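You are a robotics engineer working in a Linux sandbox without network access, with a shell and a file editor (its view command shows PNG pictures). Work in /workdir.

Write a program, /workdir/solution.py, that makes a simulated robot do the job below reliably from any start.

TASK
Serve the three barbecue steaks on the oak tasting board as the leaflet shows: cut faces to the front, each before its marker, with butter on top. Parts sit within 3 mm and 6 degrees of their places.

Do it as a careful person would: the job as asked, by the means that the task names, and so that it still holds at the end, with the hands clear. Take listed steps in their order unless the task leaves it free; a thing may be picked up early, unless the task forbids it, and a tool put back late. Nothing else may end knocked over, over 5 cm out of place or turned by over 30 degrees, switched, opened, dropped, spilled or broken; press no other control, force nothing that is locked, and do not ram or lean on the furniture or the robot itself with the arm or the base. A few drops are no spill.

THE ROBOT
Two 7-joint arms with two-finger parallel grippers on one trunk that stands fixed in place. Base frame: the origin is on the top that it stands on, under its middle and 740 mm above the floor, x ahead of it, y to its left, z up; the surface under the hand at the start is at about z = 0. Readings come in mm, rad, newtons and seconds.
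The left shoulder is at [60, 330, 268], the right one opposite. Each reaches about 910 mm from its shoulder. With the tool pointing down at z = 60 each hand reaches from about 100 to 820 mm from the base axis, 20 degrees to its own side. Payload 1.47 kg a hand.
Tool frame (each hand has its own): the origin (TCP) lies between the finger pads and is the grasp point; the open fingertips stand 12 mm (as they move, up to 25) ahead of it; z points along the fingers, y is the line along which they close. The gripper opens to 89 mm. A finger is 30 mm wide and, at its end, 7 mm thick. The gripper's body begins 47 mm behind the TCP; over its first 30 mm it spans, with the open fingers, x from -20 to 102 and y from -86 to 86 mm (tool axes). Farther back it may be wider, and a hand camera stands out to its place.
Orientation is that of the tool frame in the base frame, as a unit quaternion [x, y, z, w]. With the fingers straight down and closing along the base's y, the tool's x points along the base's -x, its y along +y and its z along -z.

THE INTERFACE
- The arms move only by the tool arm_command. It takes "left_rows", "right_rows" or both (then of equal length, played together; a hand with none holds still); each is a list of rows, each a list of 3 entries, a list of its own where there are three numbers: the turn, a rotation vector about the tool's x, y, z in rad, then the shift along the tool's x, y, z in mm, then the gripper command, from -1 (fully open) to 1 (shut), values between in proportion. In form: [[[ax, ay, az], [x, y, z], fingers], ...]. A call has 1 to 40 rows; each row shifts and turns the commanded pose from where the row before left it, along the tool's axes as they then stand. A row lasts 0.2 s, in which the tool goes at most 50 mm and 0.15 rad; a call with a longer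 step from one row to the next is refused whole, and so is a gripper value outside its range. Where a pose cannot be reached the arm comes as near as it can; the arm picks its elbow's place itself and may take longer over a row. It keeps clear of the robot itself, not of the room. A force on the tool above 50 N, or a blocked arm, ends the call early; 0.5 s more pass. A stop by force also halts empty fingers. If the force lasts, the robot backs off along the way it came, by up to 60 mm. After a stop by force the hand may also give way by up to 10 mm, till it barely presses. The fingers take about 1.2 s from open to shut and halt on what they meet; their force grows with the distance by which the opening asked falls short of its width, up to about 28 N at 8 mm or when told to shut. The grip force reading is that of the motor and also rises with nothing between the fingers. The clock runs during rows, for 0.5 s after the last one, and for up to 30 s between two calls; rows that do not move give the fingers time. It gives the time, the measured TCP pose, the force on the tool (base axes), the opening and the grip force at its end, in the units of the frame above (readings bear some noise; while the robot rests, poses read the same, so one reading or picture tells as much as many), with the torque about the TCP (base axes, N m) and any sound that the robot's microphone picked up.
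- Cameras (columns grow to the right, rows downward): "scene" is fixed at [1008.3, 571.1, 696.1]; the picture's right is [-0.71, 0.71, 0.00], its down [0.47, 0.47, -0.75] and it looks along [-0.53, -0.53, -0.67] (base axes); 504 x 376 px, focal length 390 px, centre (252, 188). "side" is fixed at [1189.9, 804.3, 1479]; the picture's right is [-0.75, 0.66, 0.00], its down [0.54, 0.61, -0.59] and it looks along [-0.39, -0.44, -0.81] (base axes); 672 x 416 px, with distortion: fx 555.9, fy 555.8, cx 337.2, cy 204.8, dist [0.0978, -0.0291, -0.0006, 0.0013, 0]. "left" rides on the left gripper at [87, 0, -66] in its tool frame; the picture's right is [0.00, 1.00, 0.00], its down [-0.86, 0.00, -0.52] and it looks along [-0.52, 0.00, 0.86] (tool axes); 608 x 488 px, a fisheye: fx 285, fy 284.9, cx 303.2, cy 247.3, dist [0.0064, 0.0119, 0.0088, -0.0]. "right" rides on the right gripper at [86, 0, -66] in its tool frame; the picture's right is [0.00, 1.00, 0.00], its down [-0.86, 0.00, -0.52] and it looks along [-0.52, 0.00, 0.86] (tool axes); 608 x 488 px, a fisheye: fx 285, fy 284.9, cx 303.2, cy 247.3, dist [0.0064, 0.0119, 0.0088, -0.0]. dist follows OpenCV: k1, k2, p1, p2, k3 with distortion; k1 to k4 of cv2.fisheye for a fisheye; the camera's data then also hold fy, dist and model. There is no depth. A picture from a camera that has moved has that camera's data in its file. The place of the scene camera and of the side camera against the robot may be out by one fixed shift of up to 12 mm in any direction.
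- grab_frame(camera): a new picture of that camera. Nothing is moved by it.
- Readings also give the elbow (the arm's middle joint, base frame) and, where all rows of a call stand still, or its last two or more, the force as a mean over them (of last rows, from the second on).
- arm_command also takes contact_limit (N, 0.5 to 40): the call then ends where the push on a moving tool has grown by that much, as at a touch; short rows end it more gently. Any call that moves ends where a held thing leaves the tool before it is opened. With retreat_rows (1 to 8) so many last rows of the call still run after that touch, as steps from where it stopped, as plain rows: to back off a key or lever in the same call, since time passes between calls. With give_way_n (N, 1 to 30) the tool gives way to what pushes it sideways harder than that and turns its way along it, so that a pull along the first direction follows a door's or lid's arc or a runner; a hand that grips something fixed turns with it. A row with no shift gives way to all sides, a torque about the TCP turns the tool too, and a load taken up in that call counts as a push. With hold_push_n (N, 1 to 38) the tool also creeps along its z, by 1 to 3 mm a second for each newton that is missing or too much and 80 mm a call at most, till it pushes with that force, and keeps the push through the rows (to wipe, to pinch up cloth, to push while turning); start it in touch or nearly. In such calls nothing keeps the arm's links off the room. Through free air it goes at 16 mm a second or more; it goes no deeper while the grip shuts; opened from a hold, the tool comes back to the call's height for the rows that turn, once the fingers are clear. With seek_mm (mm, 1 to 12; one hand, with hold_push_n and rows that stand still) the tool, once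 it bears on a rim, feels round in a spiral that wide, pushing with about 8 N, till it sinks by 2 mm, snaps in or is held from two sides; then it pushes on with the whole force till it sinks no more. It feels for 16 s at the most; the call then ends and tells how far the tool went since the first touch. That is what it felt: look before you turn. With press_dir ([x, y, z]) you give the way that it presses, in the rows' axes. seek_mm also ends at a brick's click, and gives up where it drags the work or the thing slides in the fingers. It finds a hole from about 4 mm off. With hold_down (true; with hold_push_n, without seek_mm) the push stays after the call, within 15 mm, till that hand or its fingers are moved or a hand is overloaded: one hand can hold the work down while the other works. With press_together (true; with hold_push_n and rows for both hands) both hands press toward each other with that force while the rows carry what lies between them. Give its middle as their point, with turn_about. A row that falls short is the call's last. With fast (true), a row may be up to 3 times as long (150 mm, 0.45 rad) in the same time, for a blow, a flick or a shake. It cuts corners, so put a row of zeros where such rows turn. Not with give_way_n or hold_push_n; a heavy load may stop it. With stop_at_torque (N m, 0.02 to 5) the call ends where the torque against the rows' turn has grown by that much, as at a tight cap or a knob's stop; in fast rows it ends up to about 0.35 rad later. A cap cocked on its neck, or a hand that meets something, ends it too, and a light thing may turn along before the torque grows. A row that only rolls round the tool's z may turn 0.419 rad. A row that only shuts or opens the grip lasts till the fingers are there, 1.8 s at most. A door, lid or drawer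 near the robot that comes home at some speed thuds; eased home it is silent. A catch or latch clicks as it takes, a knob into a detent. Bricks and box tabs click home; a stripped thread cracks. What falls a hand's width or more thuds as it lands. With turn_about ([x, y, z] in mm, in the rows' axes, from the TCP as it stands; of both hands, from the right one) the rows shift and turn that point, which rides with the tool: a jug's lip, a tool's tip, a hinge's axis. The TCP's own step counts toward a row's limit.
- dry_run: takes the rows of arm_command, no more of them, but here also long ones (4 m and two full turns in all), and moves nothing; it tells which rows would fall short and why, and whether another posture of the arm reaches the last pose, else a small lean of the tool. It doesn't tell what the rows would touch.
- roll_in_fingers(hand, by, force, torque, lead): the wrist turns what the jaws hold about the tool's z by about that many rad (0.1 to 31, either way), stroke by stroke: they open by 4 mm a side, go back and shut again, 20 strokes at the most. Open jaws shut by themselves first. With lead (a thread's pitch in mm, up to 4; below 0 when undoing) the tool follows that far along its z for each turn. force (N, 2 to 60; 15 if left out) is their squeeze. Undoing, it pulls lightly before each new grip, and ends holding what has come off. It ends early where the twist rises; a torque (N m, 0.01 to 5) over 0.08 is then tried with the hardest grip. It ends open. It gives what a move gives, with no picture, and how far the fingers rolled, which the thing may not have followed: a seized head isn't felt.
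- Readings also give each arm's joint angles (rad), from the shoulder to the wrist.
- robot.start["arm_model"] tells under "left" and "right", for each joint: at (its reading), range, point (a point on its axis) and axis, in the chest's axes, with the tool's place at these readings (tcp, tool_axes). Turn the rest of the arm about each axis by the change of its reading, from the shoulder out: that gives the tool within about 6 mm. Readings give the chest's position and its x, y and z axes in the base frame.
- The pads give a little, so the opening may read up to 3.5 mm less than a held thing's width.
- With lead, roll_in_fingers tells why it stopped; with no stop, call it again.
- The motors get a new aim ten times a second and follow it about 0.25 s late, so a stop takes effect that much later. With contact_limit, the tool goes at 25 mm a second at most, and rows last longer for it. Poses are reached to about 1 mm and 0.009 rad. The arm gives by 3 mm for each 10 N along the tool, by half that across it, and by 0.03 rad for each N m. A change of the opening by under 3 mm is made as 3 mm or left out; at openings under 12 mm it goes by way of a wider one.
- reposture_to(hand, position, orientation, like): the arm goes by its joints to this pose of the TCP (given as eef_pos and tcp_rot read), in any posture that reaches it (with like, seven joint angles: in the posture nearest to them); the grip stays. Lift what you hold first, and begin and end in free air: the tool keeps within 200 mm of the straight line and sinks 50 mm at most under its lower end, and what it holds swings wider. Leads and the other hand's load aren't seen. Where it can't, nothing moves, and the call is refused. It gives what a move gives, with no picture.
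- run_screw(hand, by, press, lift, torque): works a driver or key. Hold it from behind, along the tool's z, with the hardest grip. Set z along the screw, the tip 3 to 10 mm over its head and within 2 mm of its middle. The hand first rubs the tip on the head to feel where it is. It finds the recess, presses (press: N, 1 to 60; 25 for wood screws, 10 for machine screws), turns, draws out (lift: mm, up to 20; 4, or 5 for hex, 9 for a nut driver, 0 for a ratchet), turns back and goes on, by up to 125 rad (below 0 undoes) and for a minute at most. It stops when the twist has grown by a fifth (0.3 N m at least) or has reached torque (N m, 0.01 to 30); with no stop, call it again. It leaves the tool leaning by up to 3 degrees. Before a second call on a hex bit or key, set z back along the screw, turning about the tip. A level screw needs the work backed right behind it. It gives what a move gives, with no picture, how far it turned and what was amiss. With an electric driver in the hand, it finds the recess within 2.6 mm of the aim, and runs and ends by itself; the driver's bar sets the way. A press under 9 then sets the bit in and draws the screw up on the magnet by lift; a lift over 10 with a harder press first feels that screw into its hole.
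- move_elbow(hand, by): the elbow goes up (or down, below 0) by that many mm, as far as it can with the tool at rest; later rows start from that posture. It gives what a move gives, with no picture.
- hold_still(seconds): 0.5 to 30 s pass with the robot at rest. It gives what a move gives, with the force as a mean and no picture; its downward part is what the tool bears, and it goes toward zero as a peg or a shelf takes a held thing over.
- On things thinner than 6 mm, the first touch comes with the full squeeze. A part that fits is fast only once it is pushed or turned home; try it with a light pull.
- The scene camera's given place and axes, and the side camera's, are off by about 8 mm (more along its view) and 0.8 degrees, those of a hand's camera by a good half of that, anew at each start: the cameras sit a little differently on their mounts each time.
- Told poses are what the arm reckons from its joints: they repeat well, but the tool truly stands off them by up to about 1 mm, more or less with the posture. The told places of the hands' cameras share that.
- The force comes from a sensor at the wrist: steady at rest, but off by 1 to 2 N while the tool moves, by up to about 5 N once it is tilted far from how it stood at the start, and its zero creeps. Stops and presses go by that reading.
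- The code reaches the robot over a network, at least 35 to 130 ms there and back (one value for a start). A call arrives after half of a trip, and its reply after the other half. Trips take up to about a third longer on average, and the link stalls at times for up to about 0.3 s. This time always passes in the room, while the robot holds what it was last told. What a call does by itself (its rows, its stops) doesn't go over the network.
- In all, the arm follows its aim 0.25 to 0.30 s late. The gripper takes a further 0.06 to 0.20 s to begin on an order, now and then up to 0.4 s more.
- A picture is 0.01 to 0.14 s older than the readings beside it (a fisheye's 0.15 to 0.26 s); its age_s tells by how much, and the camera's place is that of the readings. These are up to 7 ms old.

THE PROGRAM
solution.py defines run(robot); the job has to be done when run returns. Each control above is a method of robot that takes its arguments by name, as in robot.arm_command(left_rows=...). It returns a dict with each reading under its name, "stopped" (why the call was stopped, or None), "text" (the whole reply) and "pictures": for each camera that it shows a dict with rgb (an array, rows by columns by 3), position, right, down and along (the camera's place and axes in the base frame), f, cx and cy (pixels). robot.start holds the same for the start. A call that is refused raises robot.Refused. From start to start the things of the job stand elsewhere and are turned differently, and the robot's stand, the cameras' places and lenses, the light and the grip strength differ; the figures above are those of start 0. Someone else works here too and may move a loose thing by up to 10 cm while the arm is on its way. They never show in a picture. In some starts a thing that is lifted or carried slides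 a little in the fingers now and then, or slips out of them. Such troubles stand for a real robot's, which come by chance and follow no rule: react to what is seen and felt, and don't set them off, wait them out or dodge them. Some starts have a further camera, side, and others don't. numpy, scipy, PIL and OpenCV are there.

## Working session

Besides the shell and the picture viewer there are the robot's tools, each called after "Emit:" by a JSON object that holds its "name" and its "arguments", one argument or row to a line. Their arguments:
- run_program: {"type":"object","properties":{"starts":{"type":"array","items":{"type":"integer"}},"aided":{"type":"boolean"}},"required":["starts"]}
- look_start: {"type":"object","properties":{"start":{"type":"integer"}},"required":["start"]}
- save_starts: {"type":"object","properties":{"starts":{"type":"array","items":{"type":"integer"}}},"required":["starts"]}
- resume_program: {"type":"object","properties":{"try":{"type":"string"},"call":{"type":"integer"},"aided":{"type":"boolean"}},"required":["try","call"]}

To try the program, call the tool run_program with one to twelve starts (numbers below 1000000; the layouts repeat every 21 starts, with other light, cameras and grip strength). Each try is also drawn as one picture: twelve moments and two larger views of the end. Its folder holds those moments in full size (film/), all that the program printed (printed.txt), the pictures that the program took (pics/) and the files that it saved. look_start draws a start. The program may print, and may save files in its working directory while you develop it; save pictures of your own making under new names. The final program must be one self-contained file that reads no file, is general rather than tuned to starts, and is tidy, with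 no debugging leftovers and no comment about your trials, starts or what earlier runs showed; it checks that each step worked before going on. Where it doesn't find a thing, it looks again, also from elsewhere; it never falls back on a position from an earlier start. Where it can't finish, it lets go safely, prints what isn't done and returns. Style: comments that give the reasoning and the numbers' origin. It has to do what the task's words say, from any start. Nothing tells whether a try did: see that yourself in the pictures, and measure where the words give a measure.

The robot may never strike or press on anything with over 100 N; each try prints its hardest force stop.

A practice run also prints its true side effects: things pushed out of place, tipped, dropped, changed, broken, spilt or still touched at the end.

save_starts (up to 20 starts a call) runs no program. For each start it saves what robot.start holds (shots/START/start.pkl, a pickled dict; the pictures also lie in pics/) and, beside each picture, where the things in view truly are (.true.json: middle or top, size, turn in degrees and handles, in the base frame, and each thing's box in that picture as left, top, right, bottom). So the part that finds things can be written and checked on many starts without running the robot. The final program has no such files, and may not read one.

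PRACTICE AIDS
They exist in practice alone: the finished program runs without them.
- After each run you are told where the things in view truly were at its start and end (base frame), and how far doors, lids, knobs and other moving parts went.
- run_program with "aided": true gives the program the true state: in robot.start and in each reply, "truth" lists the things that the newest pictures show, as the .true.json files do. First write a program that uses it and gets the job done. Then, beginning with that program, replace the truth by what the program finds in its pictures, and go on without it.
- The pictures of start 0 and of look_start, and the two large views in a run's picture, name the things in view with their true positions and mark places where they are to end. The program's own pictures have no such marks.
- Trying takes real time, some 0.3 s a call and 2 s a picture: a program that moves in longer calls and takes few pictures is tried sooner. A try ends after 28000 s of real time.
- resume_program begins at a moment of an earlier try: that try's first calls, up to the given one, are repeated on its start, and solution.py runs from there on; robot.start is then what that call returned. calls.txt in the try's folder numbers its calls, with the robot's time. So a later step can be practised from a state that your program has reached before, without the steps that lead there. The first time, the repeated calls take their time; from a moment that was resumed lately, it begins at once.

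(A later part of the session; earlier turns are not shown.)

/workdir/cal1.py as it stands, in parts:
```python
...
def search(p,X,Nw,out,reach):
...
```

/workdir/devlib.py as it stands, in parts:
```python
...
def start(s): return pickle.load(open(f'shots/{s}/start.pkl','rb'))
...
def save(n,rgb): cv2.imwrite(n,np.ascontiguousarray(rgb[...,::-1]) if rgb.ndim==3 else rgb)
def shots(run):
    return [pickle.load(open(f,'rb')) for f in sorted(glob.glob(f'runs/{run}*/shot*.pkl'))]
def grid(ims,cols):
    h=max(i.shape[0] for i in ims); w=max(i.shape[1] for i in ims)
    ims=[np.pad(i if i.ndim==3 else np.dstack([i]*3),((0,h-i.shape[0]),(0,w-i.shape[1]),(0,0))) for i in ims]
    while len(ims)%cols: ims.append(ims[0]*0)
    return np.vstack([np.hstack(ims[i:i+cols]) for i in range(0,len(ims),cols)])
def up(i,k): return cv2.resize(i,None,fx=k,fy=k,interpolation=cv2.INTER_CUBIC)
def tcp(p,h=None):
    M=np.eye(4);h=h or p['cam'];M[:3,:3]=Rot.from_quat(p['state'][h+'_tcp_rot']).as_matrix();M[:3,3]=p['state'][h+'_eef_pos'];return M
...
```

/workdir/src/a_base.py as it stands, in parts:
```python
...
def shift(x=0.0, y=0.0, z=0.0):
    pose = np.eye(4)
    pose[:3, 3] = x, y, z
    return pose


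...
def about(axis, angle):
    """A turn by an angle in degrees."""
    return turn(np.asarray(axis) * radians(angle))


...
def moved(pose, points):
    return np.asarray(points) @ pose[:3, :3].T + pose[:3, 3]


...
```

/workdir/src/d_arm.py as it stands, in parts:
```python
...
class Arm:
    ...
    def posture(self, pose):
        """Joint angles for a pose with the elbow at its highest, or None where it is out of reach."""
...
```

Emit:
{"name": "run_program", "arguments": {
  "starts": [14,15,16,17,18,19,20],
  "aided": true
}}

```text
start 14: the program ran to its end; ended at 86 s after 53 calls; force stops 0; side effects: none; picture: runs/010_start14/film.png
truly, at the start (base frame, mm): oak tasting board middle [513.0, 40.0, 11.0], turned 88.0 degrees; cast iron dish middle [462.0, -350.0, 18.0], turned 90.0 degrees; rare steak middle [486.0, 381.0, 24.0], turned 95.0 degrees; herb butter round middle [560.0, 254.0, 16.0], turned 99.0 degrees; rare marker middle [365.0, -190.0, 43.0], turned 90.0 degrees; barbecue sauce dip middle [575.0, -297.0, 25.0], turned 35.0 degrees; cast iron dish middle [462.0, -270.0, 18.0], turned 90.0 degrees; medium steak middle [500.0, 450.0, 24.0], turned 90.0 degrees; herb butter round middle [582.0, 352.0, 16.0], turned 36.0 degrees; medium marker middle [365.0, -350.0, 43.0], turned 90.0 degrees; chili flakes dip middle [575.0, -190.0, 25.0], turned 90.0 degrees; cast iron dish middle [462.0, -190.0, 18.0], turned 90.0 degrees; well done steak middle [496.0, 263.0, 24.0], turned -95.0 degrees; herb butter round middle [573.0, 423.0, 16.0], turned -123.0 degrees; well done marker middle [365.0, -270.0, 43.0], turned 90.0 degrees; horseradish dip middle [488.0, -429.0, 16.0], turned -173.0 degrees
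truly, at the end (base frame, mm): oak tasting board middle [513.0, 40.0, 11.0], turned 88.0 degrees; cast iron dish middle [462.0, -350.0, 18.0], turned 90.0 degrees; rare steak middle [486.0, 381.0, 24.0], turned 95.0 degrees; herb butter round middle [560.0, 254.0, 16.0], turned 99.0 degrees; rare marker middle [365.0, -190.0, 43.0], turned 90.0 degrees; barbecue sauce dip middle [575.0, -297.0, 25.0], turned 35.0 degrees; cast iron dish middle [462.0, -270.0, 18.0], turned 90.0 degrees; medium steak middle [500.0, 450.0, 24.0], turned 90.0 degrees; herb butter round middle [582.0, 352.0, 16.0], turned 36.0 degrees; medium marker middle [365.0, -350.0, 43.0], turned 90.0 degrees; chili flakes dip middle [575.0, -190.0, 25.0], turned 90.0 degrees; cast iron dish middle [462.0, -190.0, 18.0], turned 90.0 degrees; well done steak middle [496.0, 263.0, 24.0], turned -95.0 degrees; herb butter round middle [573.0, 423.0, 16.0], turned -123.0 degrees; well done marker middle [365.0, -270.0, 43.0], turned 90.0 degrees; horseradish dip middle [488.0, -429.0, 16.0], turned -173.0 degrees

start 15: the program ran to its end; ended at 91 s after 54 calls; force stops 0; side effects: none; picture: runs/010_start15/film.png
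truly, at the start (base frame, mm): oak tasting board middle [536.0, -8.0, 11.0], turned 93.0 degrees; cast iron dish middle [512.0, -400.0, 18.0], turned 90.0 degrees; rare steak middle [537.0, 334.0, 24.0], turned 96.0 degrees; herb butter round middle [654.0, 209.0, 12.0], turned 9.0 degrees; rare marker middle [415.0, -240.0, 43.0], turned 90.0 degrees; barbecue sauce dip middle [639.0, -304.0, 25.0], turned 178.0 degrees; cast iron dish middle [512.0, -320.0, 18.0], turned 90.0 degrees; medium steak middle [529.0, 413.0, 24.0], turned 96.0 degrees; herb butter round middle [652.0, 368.0, 16.0], turned 116.0 degrees; medium marker middle [415.0, -400.0, 43.0], turned 90.0 degrees; chili flakes dip middle [598.0, -388.0, 25.0], turned -88.0 degrees; cast iron dish middle [512.0, -240.0, 18.0], turned 90.0 degrees; well done steak middle [532.0, 235.0, 24.0], turned 111.0 degrees; herb butter round middle [642.0, 277.0, 16.0], turned -128.0 degrees; well done marker middle [415.0, -320.0, 43.0], turned 90.0 degrees; horseradish dip middle [587.0, -472.0, 16.0], turned -90.0 degrees
truly, at the end (base frame, mm): oak tasting board middle [536.0, -8.0, 11.0], turned 93.0 degrees; cast iron dish middle [512.0, -400.0, 18.0], turned 90.0 degrees; rare steak middle [537.0, 334.0, 24.0], turned 96.0 degrees; herb butter round middle [654.0, 209.0, 12.0], turned 9.0 degrees; rare marker middle [415.0, -240.0, 43.0], turned 90.0 degrees; barbecue sauce dip middle [639.0, -304.0, 25.0], turned 178.0 degrees; cast iron dish middle [512.0, -320.0, 18.0], turned 90.0 degrees; medium steak middle [529.0, 413.0, 24.0], turned 96.0 degrees; herb butter round middle [652.0, 368.0, 16.0], turned 116.0 degrees; medium marker middle [415.0, -400.0, 43.0], turned 90.0 degrees; chili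 flakes dip middle [598.0, -388.0, 25.0], turned -88.0 degrees; cast iron dish middle [512.0, -240.0, 18.0], turned 90.0 degrees; well done steak middle [532.0, 235.0, 24.0], turned 111.0 degrees; herb butter round middle [642.0, 277.0, 16.0], turned -128.0 degrees; well done marker middle [415.0, -320.0, 43.0], turned 90.0 degrees; horseradish dip middle [587.0, -472.0, 16.0], turned -90.0 degrees

start 16: the program ran to its end; ended at 87 s after 53 calls; force stops 0; side effects: none; picture: runs/010_start16/film.png
truly, at the start (base frame, mm): oak tasting board middle [475.0, -57.0, 11.0], turned 87.0 degrees; cast iron dish middle [522.0, -487.0, 18.0], turned 10.0 degrees; rare steak middle [562.0, 260.0, 24.0], turned 88.0 degrees; herb butter round middle [653.0, 403.0, 7.0], turned -152.0 degrees; rare marker middle [415.0, -290.0, 43.0], turned 90.0 degrees; barbecue sauce dip middle [630.0, -385.0, 25.0], turned 140.0 degrees; cast iron dish middle [512.0, -370.0, 18.0], turned 90.0 degrees; medium steak middle [564.0, 340.0, 24.0], turned 88.0 degrees; herb butter round middle [353.0, 316.0, 7.0], turned -48.0 degrees; medium marker middle [415.0, -450.0, 43.0], turned 90.0 degrees; chili flakes dip middle [627.0, -303.0, 25.0], turned -58.0 degrees; cast iron dish middle [512.0, -290.0, 18.0], turned 90.0 degrees; well done steak middle [531.0, 166.0, 24.0], turned -57.0 degrees; herb butter round middle [688.0, 301.0, 16.0], turned 150.0 degrees; well done marker middle [415.0, -370.0, 43.0], turned 90.0 degrees; horseradish dip middle [688.0, -505.0, 20.0], turned 66.0 degrees
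truly, at the end (base frame, mm): oak tasting board middle [475.0, -57.0, 11.0], turned 87.0 degrees; cast iron dish middle [522.0, -487.0, 18.0], turned 10.0 degrees; rare steak middle [562.0, 260.0, 24.0], turned 88.0 degrees; herb butter round middle [653.0, 403.0, 7.0], turned -152.0 degrees; rare marker middle [415.0, -290.0, 43.0], turned 90.0 degrees; barbecue sauce dip middle [630.0, -385.0, 25.0], turned 140.0 degrees; cast iron dish middle [512.0, -370.0, 18.0], turned 90.0 degrees; medium steak middle [564.0, 340.0, 24.0], turned 88.0 degrees; herb butter round middle [353.0, 316.0, 7.0], turned -48.0 degrees; medium marker middle [415.0, -450.0, 43.0], turned 90.0 degrees; chili flakes dip middle [627.0, -303.0, 25.0], turned -58.0 degrees; cast iron dish middle [512.0, -290.0, 18.0], turned 90.0 degrees; well done steak middle [531.0, 166.0, 24.0], turned -57.0 degrees; herb butter round middle [688.0, 301.0, 16.0], turned 150.0 degrees; well done marker middle [415.0, -370.0, 43.0], turned 90.0 degrees; horseradish dip middle [688.0, -505.0, 20.0], turned 66.0 degrees

start 17: the program ran to its end; ended at 84 s after 53 calls; force stops 0; side effects: none; picture: runs/010_start17/film.png
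truly, at the start (base frame, mm): oak tasting board middle [531.0, -9.0, 11.0], turned 88.0 degrees; cast iron dish middle [512.0, -400.0, 18.0], turned 90.0 degrees; rare steak middle [550.0, 320.0, 24.0], turned 90.0 degrees; herb butter round middle [692.0, 195.0, 7.0], turned -87.0 degrees; rare marker middle [415.0, -240.0, 43.0], turned 90.0 degrees; barbecue sauce dip middle [625.0, -320.0, 25.0], turned 90.0 degrees; cast iron dish middle [512.0, -320.0, 18.0], turned 90.0 degrees; medium steak middle [524.0, 408.0, 24.0], turned 99.0 degrees; herb butter round middle [590.0, 383.0, 16.0], turned 96.0 degrees; medium marker middle [415.0, -400.0, 43.0], turned 90.0 degrees; chili flakes dip middle [616.0, -258.0, 25.0], turned 83.0 degrees; cast iron dish middle [485.0, -239.0, 18.0], turned 79.0 degrees; well done steak middle [550.0, 240.0, 24.0], turned 90.0 degrees; herb butter round middle [632.0, 313.0, 16.0], turned -116.0 degrees; well done marker middle [415.0, -320.0, 43.0], turned 90.0 degrees; horseradish dip middle [617.0, -469.0, 16.0], turned 50.0 degrees
truly, at the end (base frame, mm): oak tasting board middle [531.0, -9.0, 11.0], turned 88.0 degrees; cast iron dish middle [512.0, -400.0, 18.0], turned 90.0 degrees; rare steak middle [550.0, 320.0, 24.0], turned 90.0 degrees; herb butter round middle [692.0, 195.0, 7.0], turned -87.0 degrees; rare marker middle [415.0, -240.0, 43.0], turned 90.0 degrees; barbecue sauce dip middle [625.0, -320.0, 25.0], turned 90.0 degrees; cast iron dish middle [512.0, -320.0, 18.0], turned 90.0 degrees; medium steak middle [524.0, 408.0, 24.0], turned 99.0 degrees; herb butter round middle [590.0, 383.0, 16.0], turned 96.0 degrees; medium marker middle [415.0, -400.0, 43.0], turned 90.0 degrees; chili flakes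 dip middle [616.0, -258.0, 25.0], turned 83.0 degrees; cast iron dish middle [485.0, -239.0, 18.0], turned 79.0 degrees; well done steak middle [550.0, 240.0, 24.0], turned 90.0 degrees; herb butter round middle [632.0, 313.0, 16.0], turned -116.0 degrees; well done marker middle [415.0, -320.0, 43.0], turned 90.0 degrees; horseradish dip middle [617.0, -469.0, 16.0], turned 50.0 degrees

start 18: the program ran to its end; ended at 86 s after 54 calls; force stops 0; side effects: none; picture: runs/010_start18/film.png
truly, at the start (base frame, mm): oak tasting board middle [476.0, -1.0, 11.0], turned 91.0 degrees; cast iron dish middle [538.0, -457.0, 16.0], turned -10.0 degrees; rare steak middle [550.0, 320.0, 24.0], turned 90.0 degrees; herb butter round middle [656.0, 116.0, 7.0], turned -127.0 degrees; rare marker middle [415.0, -240.0, 43.0], turned 90.0 degrees; barbecue sauce dip middle [632.0, -386.0, 25.0], turned -100.0 degrees; cast iron dish middle [499.0, -336.0, 18.0], turned 3.0 degrees; medium steak middle [550.0, 400.0, 24.0], turned 90.0 degrees; herb butter round middle [687.0, 333.0, 12.0], turned 76.0 degrees; medium marker middle [415.0, -400.0, 43.0], turned 90.0 degrees; chili flakes dip middle [640.0, -228.0, 25.0], turned -142.0 degrees; cast iron dish middle [512.0, -240.0, 18.0], turned 90.0 degrees; well done steak middle [548.0, 231.0, 24.0], turned -161.0 degrees; herb butter round middle [659.0, 383.0, 16.0], turned 173.0 degrees; well done marker middle [415.0, -320.0, 43.0], turned 90.0 degrees; horseradish dip middle [667.0, -482.0, 16.0], turned 23.0 degrees
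truly, at the end (base frame, mm): oak tasting board middle [476.0, -1.0, 11.0], turned 91.0 degrees; cast iron dish middle [538.0, -457.0, 16.0], turned -10.0 degrees; rare steak middle [550.0, 320.0, 24.0], turned 90.0 degrees; herb butter round middle [656.0, 116.0, 7.0], turned -127.0 degrees; rare marker middle [415.0, -240.0, 43.0], turned 90.0 degrees; barbecue sauce dip middle [632.0, -386.0, 25.0], turned -100.0 degrees; cast iron dish middle [499.0, -336.0, 18.0], turned 3.0 degrees; medium steak middle [550.0, 400.0, 24.0], turned 90.0 degrees; herb butter round middle [687.0, 333.0, 12.0], turned 76.0 degrees; medium marker middle [415.0, -400.0, 43.0], turned 90.0 degrees; chili flakes dip middle [640.0, -228.0, 25.0], turned -142.0 degrees; cast iron dish middle [512.0, -240.0, 18.0], turned 90.0 degrees; well done steak middle [548.0, 231.0, 24.0], turned -161.0 degrees; herb butter round middle [659.0, 383.0, 16.0], turned 173.0 degrees; well done marker middle [415.0, -320.0, 43.0], turned 90.0 degrees; horseradish dip middle [667.0, -482.0, 16.0], turned 23.0 degrees

start 19: the program ran to its end; ended at 85 s after 52 calls; force stops 0; side effects: none; picture: runs/010_start19/film.png
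truly, at the start (base frame, mm): oak tasting board middle [501.0, -10.0, 11.0], turned 89.0 degrees; cast iron dish middle [504.0, -479.0, 14.0], turned 5.0 degrees; rare steak middle [550.0, 320.0, 24.0], turned 90.0 degrees; herb butter round middle [640.0, 240.0, 16.0], turned 90.0 degrees; rare marker middle [415.0, -246.0, 43.0], turned 92.0 degrees; barbecue sauce dip middle [628.0, -319.0, 25.0], turned 92.0 degrees; cast iron dish middle [497.0, -355.0, 18.0], turned -27.0 degrees; medium steak middle [550.0, 400.0, 24.0], turned 90.0 degrees; herb butter round middle [414.0, 324.0, 16.0], turned -109.0 degrees; medium marker middle [421.0, -406.0, 43.0], turned 92.0 degrees; chili flakes dip middle [625.0, -239.0, 25.0], turned 92.0 degrees; cast iron dish middle [512.0, -243.0, 18.0], turned 92.0 degrees; well done steak middle [538.0, 220.0, 24.0], turned -53.0 degrees; herb butter round middle [469.0, 404.0, 16.0], turned 25.0 degrees; well done marker middle [418.0, -326.0, 43.0], turned 92.0 degrees; horseradish dip middle [603.0, -414.0, 25.0], turned -16.0 degrees
truly, at the end (base frame, mm): oak tasting board middle [501.0, -10.0, 11.0], turned 89.0 degrees; cast iron dish middle [504.0, -479.0, 14.0], turned 5.0 degrees; rare steak middle [550.0, 320.0, 24.0], turned 90.0 degrees; herb butter round middle [640.0, 240.0, 16.0], turned 90.0 degrees; rare marker middle [415.0, -246.0, 43.0], turned 92.0 degrees; barbecue sauce dip middle [628.0, -319.0, 25.0], turned 92.0 degrees; cast iron dish middle [497.0, -355.0, 18.0], turned -27.0 degrees; medium steak middle [550.0, 400.0, 24.0], turned 90.0 degrees; herb butter round middle [414.0, 324.0, 16.0], turned -109.0 degrees; medium marker middle [421.0, -406.0, 43.0], turned 92.0 degrees; chili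 flakes dip middle [625.0, -239.0, 25.0], turned 92.0 degrees; cast iron dish middle [512.0, -243.0, 18.0], turned 92.0 degrees; well done steak middle [538.0, 220.0, 24.0], turned -53.0 degrees; herb butter round middle [469.0, 404.0, 16.0], turned 25.0 degrees; well done marker middle [418.0, -326.0, 43.0], turned 92.0 degrees; horseradish dip middle [603.0, -414.0, 25.0], turned -16.0 degrees

start 20: the program ran to its end; ended at 86 s after 54 calls; force stops 0; side effects: none; picture: runs/010_start20/film.png
truly, at the start (base frame, mm): oak tasting board middle [512.0, -15.0, 11.0], turned -151.0 degrees; cast iron dish middle [538.0, -477.0, 14.0], turned -23.0 degrees; rare steak middle [550.0, 320.0, 24.0], turned 90.0 degrees; herb butter round middle [624.0, 187.0, 7.0], turned -40.0 degrees; rare marker middle [415.0, -240.0, 43.0], turned 90.0 degrees; barbecue sauce dip middle [625.0, -320.0, 25.0], turned 90.0 degrees; cast iron dish middle [512.0, -320.0, 18.0], turned 90.0 degrees; medium steak middle [537.0, 405.0, 24.0], turned 68.0 degrees; herb butter round middle [489.0, 306.0, 16.0], turned -180.0 degrees; medium marker middle [415.0, -400.0, 43.0], turned 90.0 degrees; chili flakes dip middle [625.0, -240.0, 25.0], turned 90.0 degrees; cast iron dish middle [512.0, -240.0, 18.0], turned 90.0 degrees; well done steak middle [550.0, 240.0, 24.0], turned 90.0 degrees; herb butter round middle [632.0, 337.0, 16.0], turned -134.0 degrees; well done marker middle [415.0, -320.0, 43.0], turned 90.0 degrees; horseradish dip middle [697.0, -334.0, 20.0], turned -98.0 degrees
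truly, at the end (base frame, mm): oak tasting board middle [512.0, -15.0, 11.0], turned -151.0 degrees; cast iron dish middle [538.0, -477.0, 14.0], turned -23.0 degrees; rare steak middle [550.0, 320.0, 24.0], turned 90.0 degrees; herb butter round middle [624.0, 187.0, 7.0], turned -40.0 degrees; rare marker middle [415.0, -240.0, 43.0], turned 90.0 degrees; barbecue sauce dip middle [625.0, -320.0, 25.0], turned 90.0 degrees; cast iron dish middle [512.0, -320.0, 18.0], turned 90.0 degrees; medium steak middle [537.0, 405.0, 24.0], turned 68.0 degrees; herb butter round middle [489.0, 306.0, 16.0], turned -180.0 degrees; medium marker middle [415.0, -400.0, 43.0], turned 90.0 degrees; chili flakes dip middle [625.0, -240.0, 25.0], turned 90.0 degrees; cast iron dish middle [512.0, -240.0, 18.0], turned 90.0 degrees; well done steak middle [550.0, 240.0, 24.0], turned 90.0 degrees; herb butter round middle [632.0, 337.0, 16.0], turned -134.0 degrees; well done marker middle [415.0, -320.0, 43.0], turned 90.0 degrees; horseradish dip middle [697.0, -334.0, 20.0], turned -98.0 degrees
```

```bash
cd /workdir
grep -c unreach runs/0{08,09,10}_*/log.txt | grep -v ':0'; python3 - <<'EOF'
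import glob,re
m=0
for f in glob.glob('runs/0*_start*/log.txt'):
    if f[5:8] not in('008','009','010'): continue
    for l in open(f):
        k=re.search(r'err \[\s*([\d.]+)\s+([\d.]+)',l)
        if k and (float(k[1])>1.7 or float(k[2])>.7): print(f,l.strip())
EOF
python3 -c "
from devlib import *
S=shots('006')
for i,p in enumerate(S): print(i,p['tag'],p['cam'],end='; ')
save('v/c2_held.png',cv2.resize(grid([p['rgb'] for p in S if 'held' in p['tag']],4),None,fx=.8,fy=.8,interpolation=cv2.INTER_AREA))"
```

```text
runs/009_start5/log.txt:1
runs/008_start10/log.txt right [ 400. -470.  320.] err [2.   0.27] q [ 0.46 -0.52 -0.66  2.14 -0.31  1.43  0.3 ] ik [-0.39 -0.38  0.    2.15 -0.    1.37 -0.  ]
runs/009_start13/log.txt left [400. 470. 320.] err [1.92 0.33] q [ 0.41 -0.48 -0.64  2.13 -0.28  1.42  0.27] ik [-0.39 -0.38  0.    2.15 -0.    1.37 -0.  ]
runs/009_start13/log.txt right [ 400. -470.  320.] err [2.26 0.23] q [ 0.4  -0.48 -0.63  2.14 -0.28  1.41  0.26] ik [-0.39 -0.38  0.    2.15  0.    1.37 -0.  ]
runs/009_start3/log.txt right [ 400. -470.  320.] err [1.75 0.27] q [ 0.39 -0.49 -0.62  2.14 -0.28  1.42  0.27] ik [-0.39 -0.38  0.    2.15  0.    1.37  0.  ]
runs/009_start8/log.txt left [400. 470. 320.] err [2.17 0.29] q [ 0.33 -0.47 -0.57  2.14 -0.25  1.41  0.24] ik [-0.39 -0.38  0.    2.15  0.    1.37 -0.  ]
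runs/009_start8/log.txt right [ 400. -470.  320.] err [2.26 0.57] q [ 0.32 -0.47 -0.57  2.14 -0.25  1.41  0.24] ik [-0.39 -0.38  0.    2.15  0.    1.37  0.  ]
runs/009_start7/log.txt right [ 400. -470.  320.] err [2.03 0.28] q [ 0.34 -0.48 -0.58  2.15 -0.26  1.41  0.25] ik [-0.39 -0.38  0.    2.15  0.    1.37 -0.  ]
runs/010_start19/log.txt left [400. 470. 320.] err [2.14 0.38] q [ 0.37 -0.47 -0.6   2.13 -0.27  1.42  0.25] ik [-0.39 -0.38  0.    2.15  0.    1.37  0.  ]
runs/010_start15/log.txt right [ 400. -470.  320.] err [1.75 0.27] q [ 0.39 -0.49 -0.62  2.14 -0.28  1.42  0.27] ik [-0.39 -0.38  0.    2.15 -0.    1.37 -0.  ]
runs/010_start17/log.txt left [400. 470. 320.] err [3.   0.23] q [ 0.43 -0.51 -0.65  2.15 -0.3   1.42  0.28] ik [-0.39 -0.38  0.    2.15 -0.    1.37 -0.  ]
runs/009_start2/log.txt right [ 400. -470.  320.] err [1.74 0.38] q [ 0.29 -0.46 -0.55  2.15 -0.23  1.4   0.22] ik [-0.39 -0.38  0.    2.15 -0.    1.37  0.  ]
runs/009_start6/log.txt left [400. 470. 320.] err [2.22 0.34] q [ 0.43 -0.49 -0.65  2.14 -0.29  1.41  0.28] ik [-0.39 -0.38  0.    2.15 -0.    1.37  0.  ]
runs/009_start6/log.txt right [ 400. -470.  320.] err [1.72 0.43] q [ 0.38 -0.47 -0.62  2.13 -0.26  1.41  0.25] ik [-0.39 -0.38  0.    2.15  0.    1.37 -0.  ]
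runs/009_start12/log.txt right [ 400. -470.  320.] err [2.32 0.47] q [ 0.4  -0.5  -0.63  2.15 -0.28  1.41  0.27] ik [-0.39 -0.38  0.    2.15 -0.    1.37  0.  ]
0 dish_pre right; 1 dish_held right; 2 dish_a left; 3 dish_b left; 4 dip_pre right; 5 dip_held right; 6 dip_a left; 7 dip_b left; 8 marker_pre right; 9 marker_held right; 10 marker_a left; 11 marker_b left; 12 steak_pre left; 13 steak_held left; 14 steak_a right; 15 steak_b right; 16 butter_pre left; 17 butter_held left; 18 butter_a right; 19 butter_b right; 20 bottle_pre left; 21 bottle_held left; 22 bottle_a right; 23 bottle_b right; 24 mill_pre left; 25 mill_held left; 26 mill_a right; 27 mill_b right; 28 brush_pre left; 29 brush_held left; 30 brush_a right; 31 brush_b right; 
```

View /workdir/v/c2_held.png

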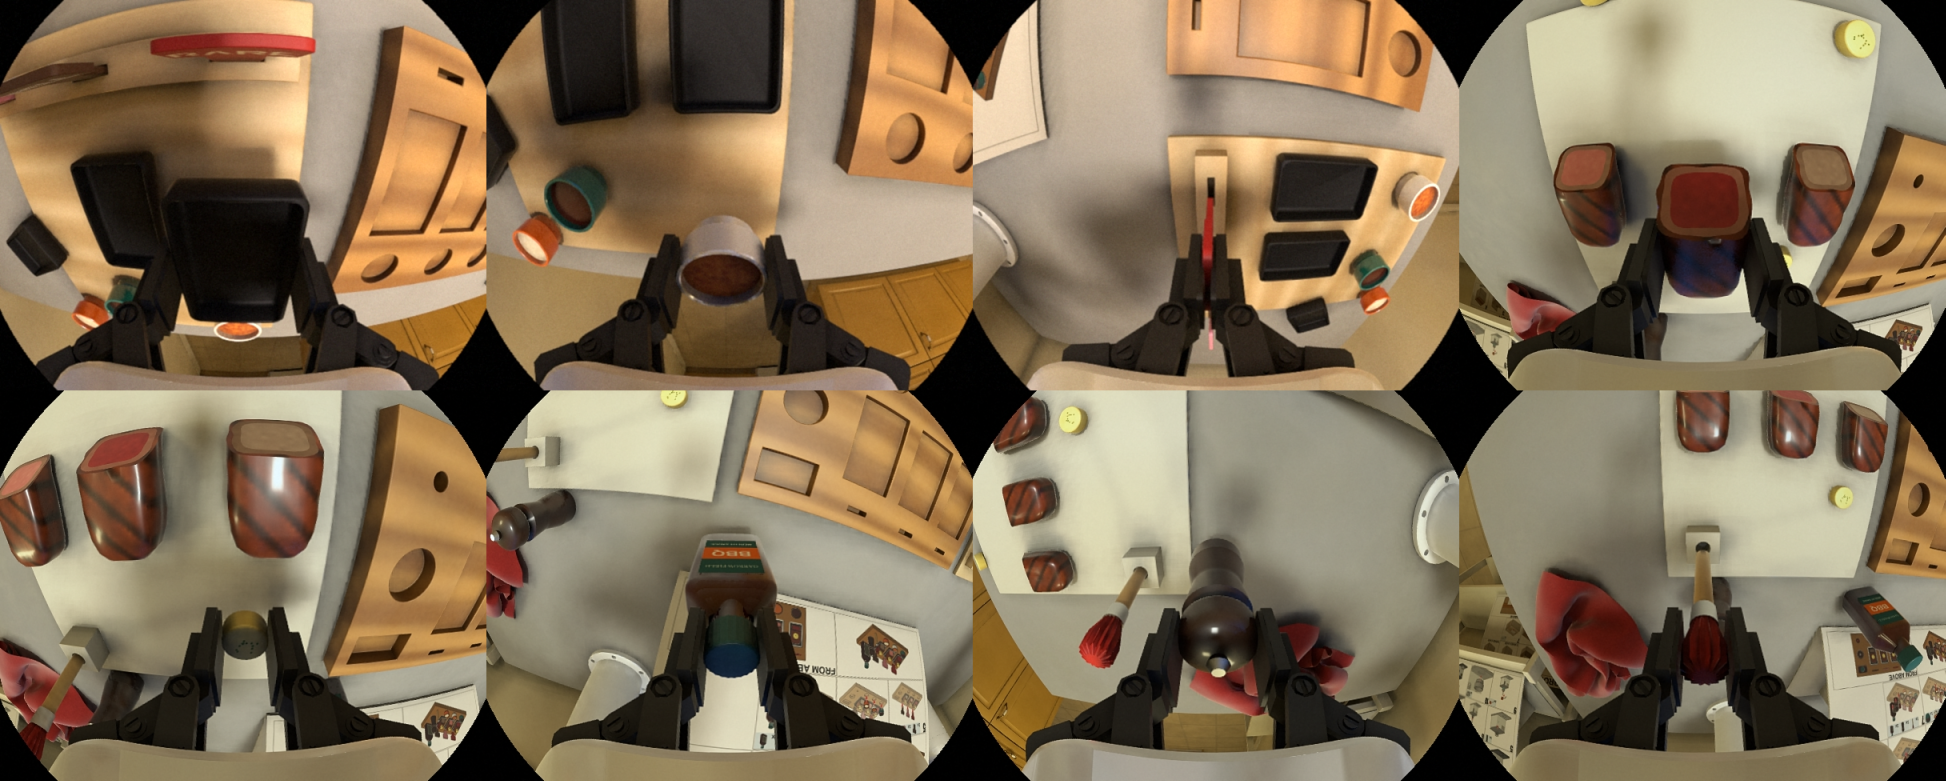

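```bash
cd /workdir && cat > src/b_shapes.py <<'EOF'


# ---------------------------------------------------------------- shapes

class Solid:
    """A convex piece of one colour. A patch is only colour on another piece and has no outline to trust."""

    def __init__(self, colour, *outlines, patch=False):
        self.colour, self.patch = colour, patch
        points = np.vstack(outlines)
        hull = ConvexHull(points)
        self.corners = points[hull.vertices]
        self.middle = (self.corners.min(0) + self.corners.max(0)) / 2
        self.radius = norm(self.corners - self.middle, axis=1).max()
        self.planes, plane_of = np.unique(hull.equations.round(5), axis=0, return_inverse=True)
        pairs = [(plane_of[i], plane_of[j], np.delete(hull.simplices[i], k))
                 for i, others in enumerate(hull.neighbors) for k, j in enumerate(others)
                 if plane_of[i] < plane_of[j]]
        self.sides = np.array([pair[:2] for pair in pairs])
        self.edges = points[np.array([pair[2] for pair in pairs])]
        self.triangles = points[hull.simplices]

    def outside(self, points):
        """About how far points lie outside; negative within."""
        return (points @ self.planes[:, :3].T + self.planes[:, 3]).max(-1)

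    def entry(self, eye, rays):
        """How far along each unit ray the piece begins; infinite for a miss."""
        slope = rays @ self.planes[:, :3].T
        crossing = -(self.planes[:, :3] @ eye + self.planes[:, 3]) / np.where(slope == 0, 1e-12, slope)
        near = np.where(slope < 0, crossing, -np.inf).max(1)
        far = np.where(slope >= 0, crossing, np.inf).min(1)
        return np.where((near < far) & (near > 0), near, np.inf)

    def outline(self, eye):
        """The edges between the faces that the eye sees and those that it does not."""
        seen = self.planes[:, :3] @ eye + self.planes[:, 3] > 0
        return self.edges[seen[self.sides[:, 0]] != seen[self.sides[:, 1]]]

    def skin(self, spacing):
        """Points spread evenly over the surface."""
        a, b, c = self.triangles.transpose(1, 0, 2)
        area = np.cumsum(norm(np.cross(b - a, c - a), axis=1) / 2)
        count = ceil(area[-1] / spacing ** 2)
        pick = np.searchsorted(area, (np.arange(count) + 0.5) / count * area[-1])
        u, v = (np.arange(count) * np.array([[0.7549], [0.5698]]) + 0.5) % 1  # a low-discrepancy sequence
        u, v = np.where(u + v > 1, [1 - u, 1 - v], [u, v])
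        return a[pick] + u[:, None] * (b - a)[pick] + v[:, None] * (c - a)[pick]


def circle(diameter, z, x=0, y=0):
    angles = np.arange(32) * pi / 16
    return np.c_[x + diameter / 2 * np.cos(angles), y + diameter / 2 * np.sin(angles), np.full(32, z)]


def oblong(width, length, z, radius=0, x=0, y=0):
    """A rectangle with rounded corners, anticlockwise."""
    arc = np.linspace(0, pi / 2, 5 if radius else 1)
    return np.array([[x + sx * (width / 2 - radius) + radius * cos(a + k * pi / 2),
                      y + sy * (length / 2 - radius) + radius * sin(a + k * pi / 2), z]
                     for k, (sx, sy) in enumerate([(1, 1), (-1, 1), (-1, -1), (1, -1)]) for a in arc])


def block(colour, xs, ys, zs, **options):
    return Solid(colour, list(itertools.product(xs, ys, zs)), **options)


def turned(colour, *rings, **options):
    """A round piece from (z, diameter) pairs."""
    return Solid(colour, *[circle(diameter, z) for z, diameter in rings], **options)


def plate(colour, thickness, *levels):
    """A flat upright piece from (z, width) pairs."""
    return Solid(colour, *[oblong(width, thickness, z) for z, width in levels])


# Every shape has its origin in the middle of its foot, z up and its front toward -y. The sizes were
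# measured by fitting these models to close pictures from the hand cameras.

def dish():
    return [Solid("iron", oblong(56, 90, 0, 4), oblong(58, 92, 1, 5), oblong(58, 92, 17.5, 5), oblong(57, 91, 18, 4.5))]


def steak(core):
    def section(y, width, top, slant=0):
        half = [(width / 2 - 5, 0), (width / 2 - 1.5, 1.5), (width / 2, 5), (width / 2, top - 9),
                (width / 2 - 1.2, top - 4.5), (width / 2 - 4.5, top - 1.2), (width / 2 - 9, top)]
        return np.array([[side * x, y + slant * z, z] for x, z in half for side in (1, -1)])

    face = section(-36.5, 44, 29, 20 / 29)
    inner = face.mean(0) + (face - face.mean(0)) * 0.68
    return [Solid("crust", face, section(18, 44, 29), section(27, 40, 28), section(33, 30, 26), section(36.5, 20, 22)),
            Solid(core, inner, inner - 0.2 * Y, patch=True)]


def butter():
    return [turned("butter", (0, 22.5), (0.8, 24), (11.2, 24), (12, 22.5))]


def marker(colour):
    return [plate(colour, 4, (36, 24), (40, 43), (43, 46), (60, 46), (62.8, 43.6), (64, 38)),
            plate(colour, 4, (0, 20), (3, 24), (37, 24))]


def dip(cup, filling):
    return [turned(cup, (9, 36), (12, 44), (32, 44)), turned(cup, (0, 34), (1, 36), (9, 36)),
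            turned(filling, (32, 34), (32.2, 34), patch=True)]


def bottle():
    return [Solid("sauce", oblong(52, 28, 0, 2), oblong(56, 32, 2, 4), oblong(56, 32, 92, 4), circle(20, 112)),
            turned("sauce", (112, 20), (121, 20)), turned("teal", (121, 26), (140, 26)),
            block("label", (-21, 21), (-16.2, 16.2), (23, 85), patch=True)]


def mill():
    return [turned("walnut", (0, 40), (1, 42), (10, 42), (50, 33)), turned("walnut", (50, 33), (72, 39), (79, 26)),
            turned("walnut", (79, 26), (88, 38), (100, 38), (107, 22)), turned("walnut", (107, 9), (116, 9))]


def brush():
    return [turned("red", (97, 14), (110, 21), (122, 22.4), (130, 14)), turned("white", (82, 14), (97, 14)),
            turned("pine", (0, 12), (82, 12))]


def gripper(opening):
    """The hand in its tool frame. The fingers swing on 55 mm links, so their tips advance as they close."""
    tip, inner = fingertip(opening), opening / 2
    pieces = []
    for side in (1, -1):
        pieces += [block("hand", (-15.5, 15.5), side * (inner + np.array([0, 7.5])), (tip - 9, tip)),
                   block("hand", (-15.5, 15.5), side * (inner + np.array([0, 14])), (tip - 45, tip - 8)),
                   block("hand", (-17, 17), side * (inner + np.array([2, 30])), (tip - 70, tip - 40)),
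                   block("hand", (-20, 20), side * np.array([0, inner + 42]), (-100, -50))]
    return pieces + [block("hand", (-38, 38), (-52, 52), (-140, -70)), block("hand", (-54, 0), (-25, 25), (-115, -72)),
                     block("hand", (70, 116), (-24, 24), (-100, -56)), block("hand", (0, 100), (-12, 12), (-150, -90)),
                     turned("hand", (-300, 100), (-140, 100))]


def fingertip(opening):
    """How far the fingertips stand ahead of the tool's origin."""
    return np.sqrt(55 ** 2 - (opening / 2 - 9) ** 2) - 30


BOARD_TOP = 22
COLUMNS = (-122, -42, 38)
# Rims of the board's pockets, as they lie in its top; the front of the board is toward -y.
RIMS = [rim for x in COLUMNS for rim in (oblong(59.6, 93.6, BOARD_TOP, 0, x, 12), oblong(25.3, 5.3, BOARD_TOP, 0, x, 86),
                                         circle(37.7, BOARD_TOP, x, -74))]
RIMS += [oblong(57.7, 33.6, BOARD_TOP, 0, 124, 72), circle(43.6, BOARD_TOP, 124, 0), circle(13.6, BOARD_TOP, 124, -68)]


class Thing:
    """A rigid thing of convex pieces and where it is believed to be."""

    def __init__(self, name, solids, pose=None, rims=()):
        self.name, self.solids, self.pose, self.rims = name, solids, pose, rims
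        self.corners = np.vstack([solid.corners for solid in solids])
        self.middle = (self.corners.min(0) + self.corners.max(0)) / 2
        self.radius = norm(self.corners - self.middle, axis=1).max()

    @property
    def centre(self):
        return moved(self.pose, self.middle)

    def outside(self, points):
        return np.min([solid.outside(points) for solid in self.solids], axis=0)


def board():
    return [block("oak", (-165, 165), (-105, 105), (0, BOARD_TOP))]


def pine_tray():
    return [block("pine", (-120, 120), (-150, 150), (0, 9)), block("pine", (-105, 105), (105, 125), (9, 27))]


def white_tray():
    return [block("tray", (-120, 120), (-150, 150), (0, 9)), block("tray", (64, 96), (89, 121), (9, 35))]


def leaflet():
    return [Solid("paper", oblong(436, 2, 0), oblong(436, 2, 290, y=181))]
EOF
cat > dv.py <<'EOF'
# dev loader: executes the source parts into this namespace
import os,glob,pickle,json,time,sys
for _f in sorted(glob.glob('/workdir/src/*.py')): exec(compile(open(_f).read(),_f,'exec'))
from devlib import save,grid,up,shots,cal0,tcp,ortho
np.set_printoptions(precision=2,suppress=True,linewidth=200)
class FakeArm:
    def __init__(s,side): s.side=side; s.mount=MOUNT
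def load(s):
    D=pickle.load(open(glob.glob(f'/workdir/runs/0[01][089]_start{s}/survey.pkl')[0],'rb'))
    A={h:FakeArm(h) for h in('left','right')}; V=[]
    for p in D['shots']:
        a=A[p['side']]; a.pose=p['tool']; a.opening=p['opening']; v=View(p,a); v.i=p['i']; V.append(v)
    return V,A,D
def old(run):
    m=pickle.load(open('/workdir/v/mount0.pkl','rb')); A={h:FakeArm(h) for h in m}; V=[]
    for p in shots(run):
        h=p['cam']; a=A[h]; a.mount=m[h][1]; a.pose=m[h][0]@tcp(p); a.opening=p['state'][h+'_opening']; v=View(p,a); v.tag=p['tag']
        v.tools={k:m[k][0]@tcp(p,k) for k in m}; v.openings={k:p['state'][k+'_opening'] for k in m}; V.append(v)
    return V
def draw(v,things,k=2,crop=None,size=None,color=(0,255,0),gain=1,im=None):
    if im is None: im=up(np.clip(255*(v.raw/255.)**(1/gain),0,255).astype(np.uint8),k)
    for t in things:
        e=moved(inv(t.pose),v.eye[:3,3])
        E=[s.outline(e) for s in t.solids]+[np.stack([r,np.roll(r,1,0)],1) for r in t.rims]
        for a,b in np.vstack(E):
            n=int(norm(a-b)/6)+2; P=moved(t.pose,np.linspace(a,b,n))
            if (moved(inv(v.eye),P)[:,2]<0).any(): continue
            cv2.polylines(im,[np.int32((v.project(P)+.5)*k*8-4)],False,color,1,cv2.LINE_AA,3)
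    if crop is not None:
        uv=v.project(moved(crop.pose,crop.corners)); c=(uv.min(0)+uv.max(0))/2; r=(uv.max(0)-uv.min(0)).max()/2+12
        im=cv2.getRectSubPix(im,(int(2*r*k),int(2*r*k)),tuple((c+.5)*k))
        if size: im=cv2.resize(im,(size,size),interpolation=cv2.INTER_AREA if im.shape[0]>size else cv2.INTER_CUBIC)
    return im
def tpose(t,h):
    return shift(*t['centre'])@about(Z,t['yaw'])@shift(z=-h/2)
EOF
cat > src/c_vision.py <<'EOF'


# ---------------------------------------------------------------- pictures

class View:
    """A picture from a hand's fisheye camera, with the tool's pose at that moment."""

    def __init__(self, picture, arm):
        self.raw = np.asarray(picture["rgb"], np.uint8)
        self.focal = np.array([picture["f"], picture.get("fy", picture["f"])])
        self.centre = np.array([picture["cx"], picture["cy"]])
        self.dist = picture["dist"]
        self.arm, self.tool = arm, arm.pose
        self.hand = Thing("hand", gripper(arm.opening)[:8], arm.pose)

    @property
    def eye(self):
        return self.tool @ self.arm.mount

    def project(self, points):
        local = moved(inv(self.eye), points)
        off_axis = np.hypot(local[..., 0], local[..., 1]) + 1e-9
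        angle = np.arctan2(off_axis, local[..., 2])
        square, (k1, k2, k3, k4) = angle * angle, self.dist
        bent = angle * (1 + square * (k1 + square * (k2 + square * (k3 + square * k4))))
        return local[..., :2] * (bent / off_axis)[..., None] * self.focal + self.centre
EOF
python3 - <<'EOF'
exec(open('/workdir/dv.py').read())
V=old('005'); W=old('006')
ims=[]
for v in [V[32],V[33],V[34],V[36],W[2],W[11]]:
    o='left' if v.arm.side=='right' else 'right'
    t=Thing('h',gripper(v.openings[o]),v.tools[o]); ims.append(draw(v,[t],1,gain=1.8))
for i in (35,41,43):
    v=V[i]; ims.append(draw(v,[v.hand],1,gain=2))
save('v/c2_grip.png',grid(ims,3))
EOF
```

```text
(no output)
```

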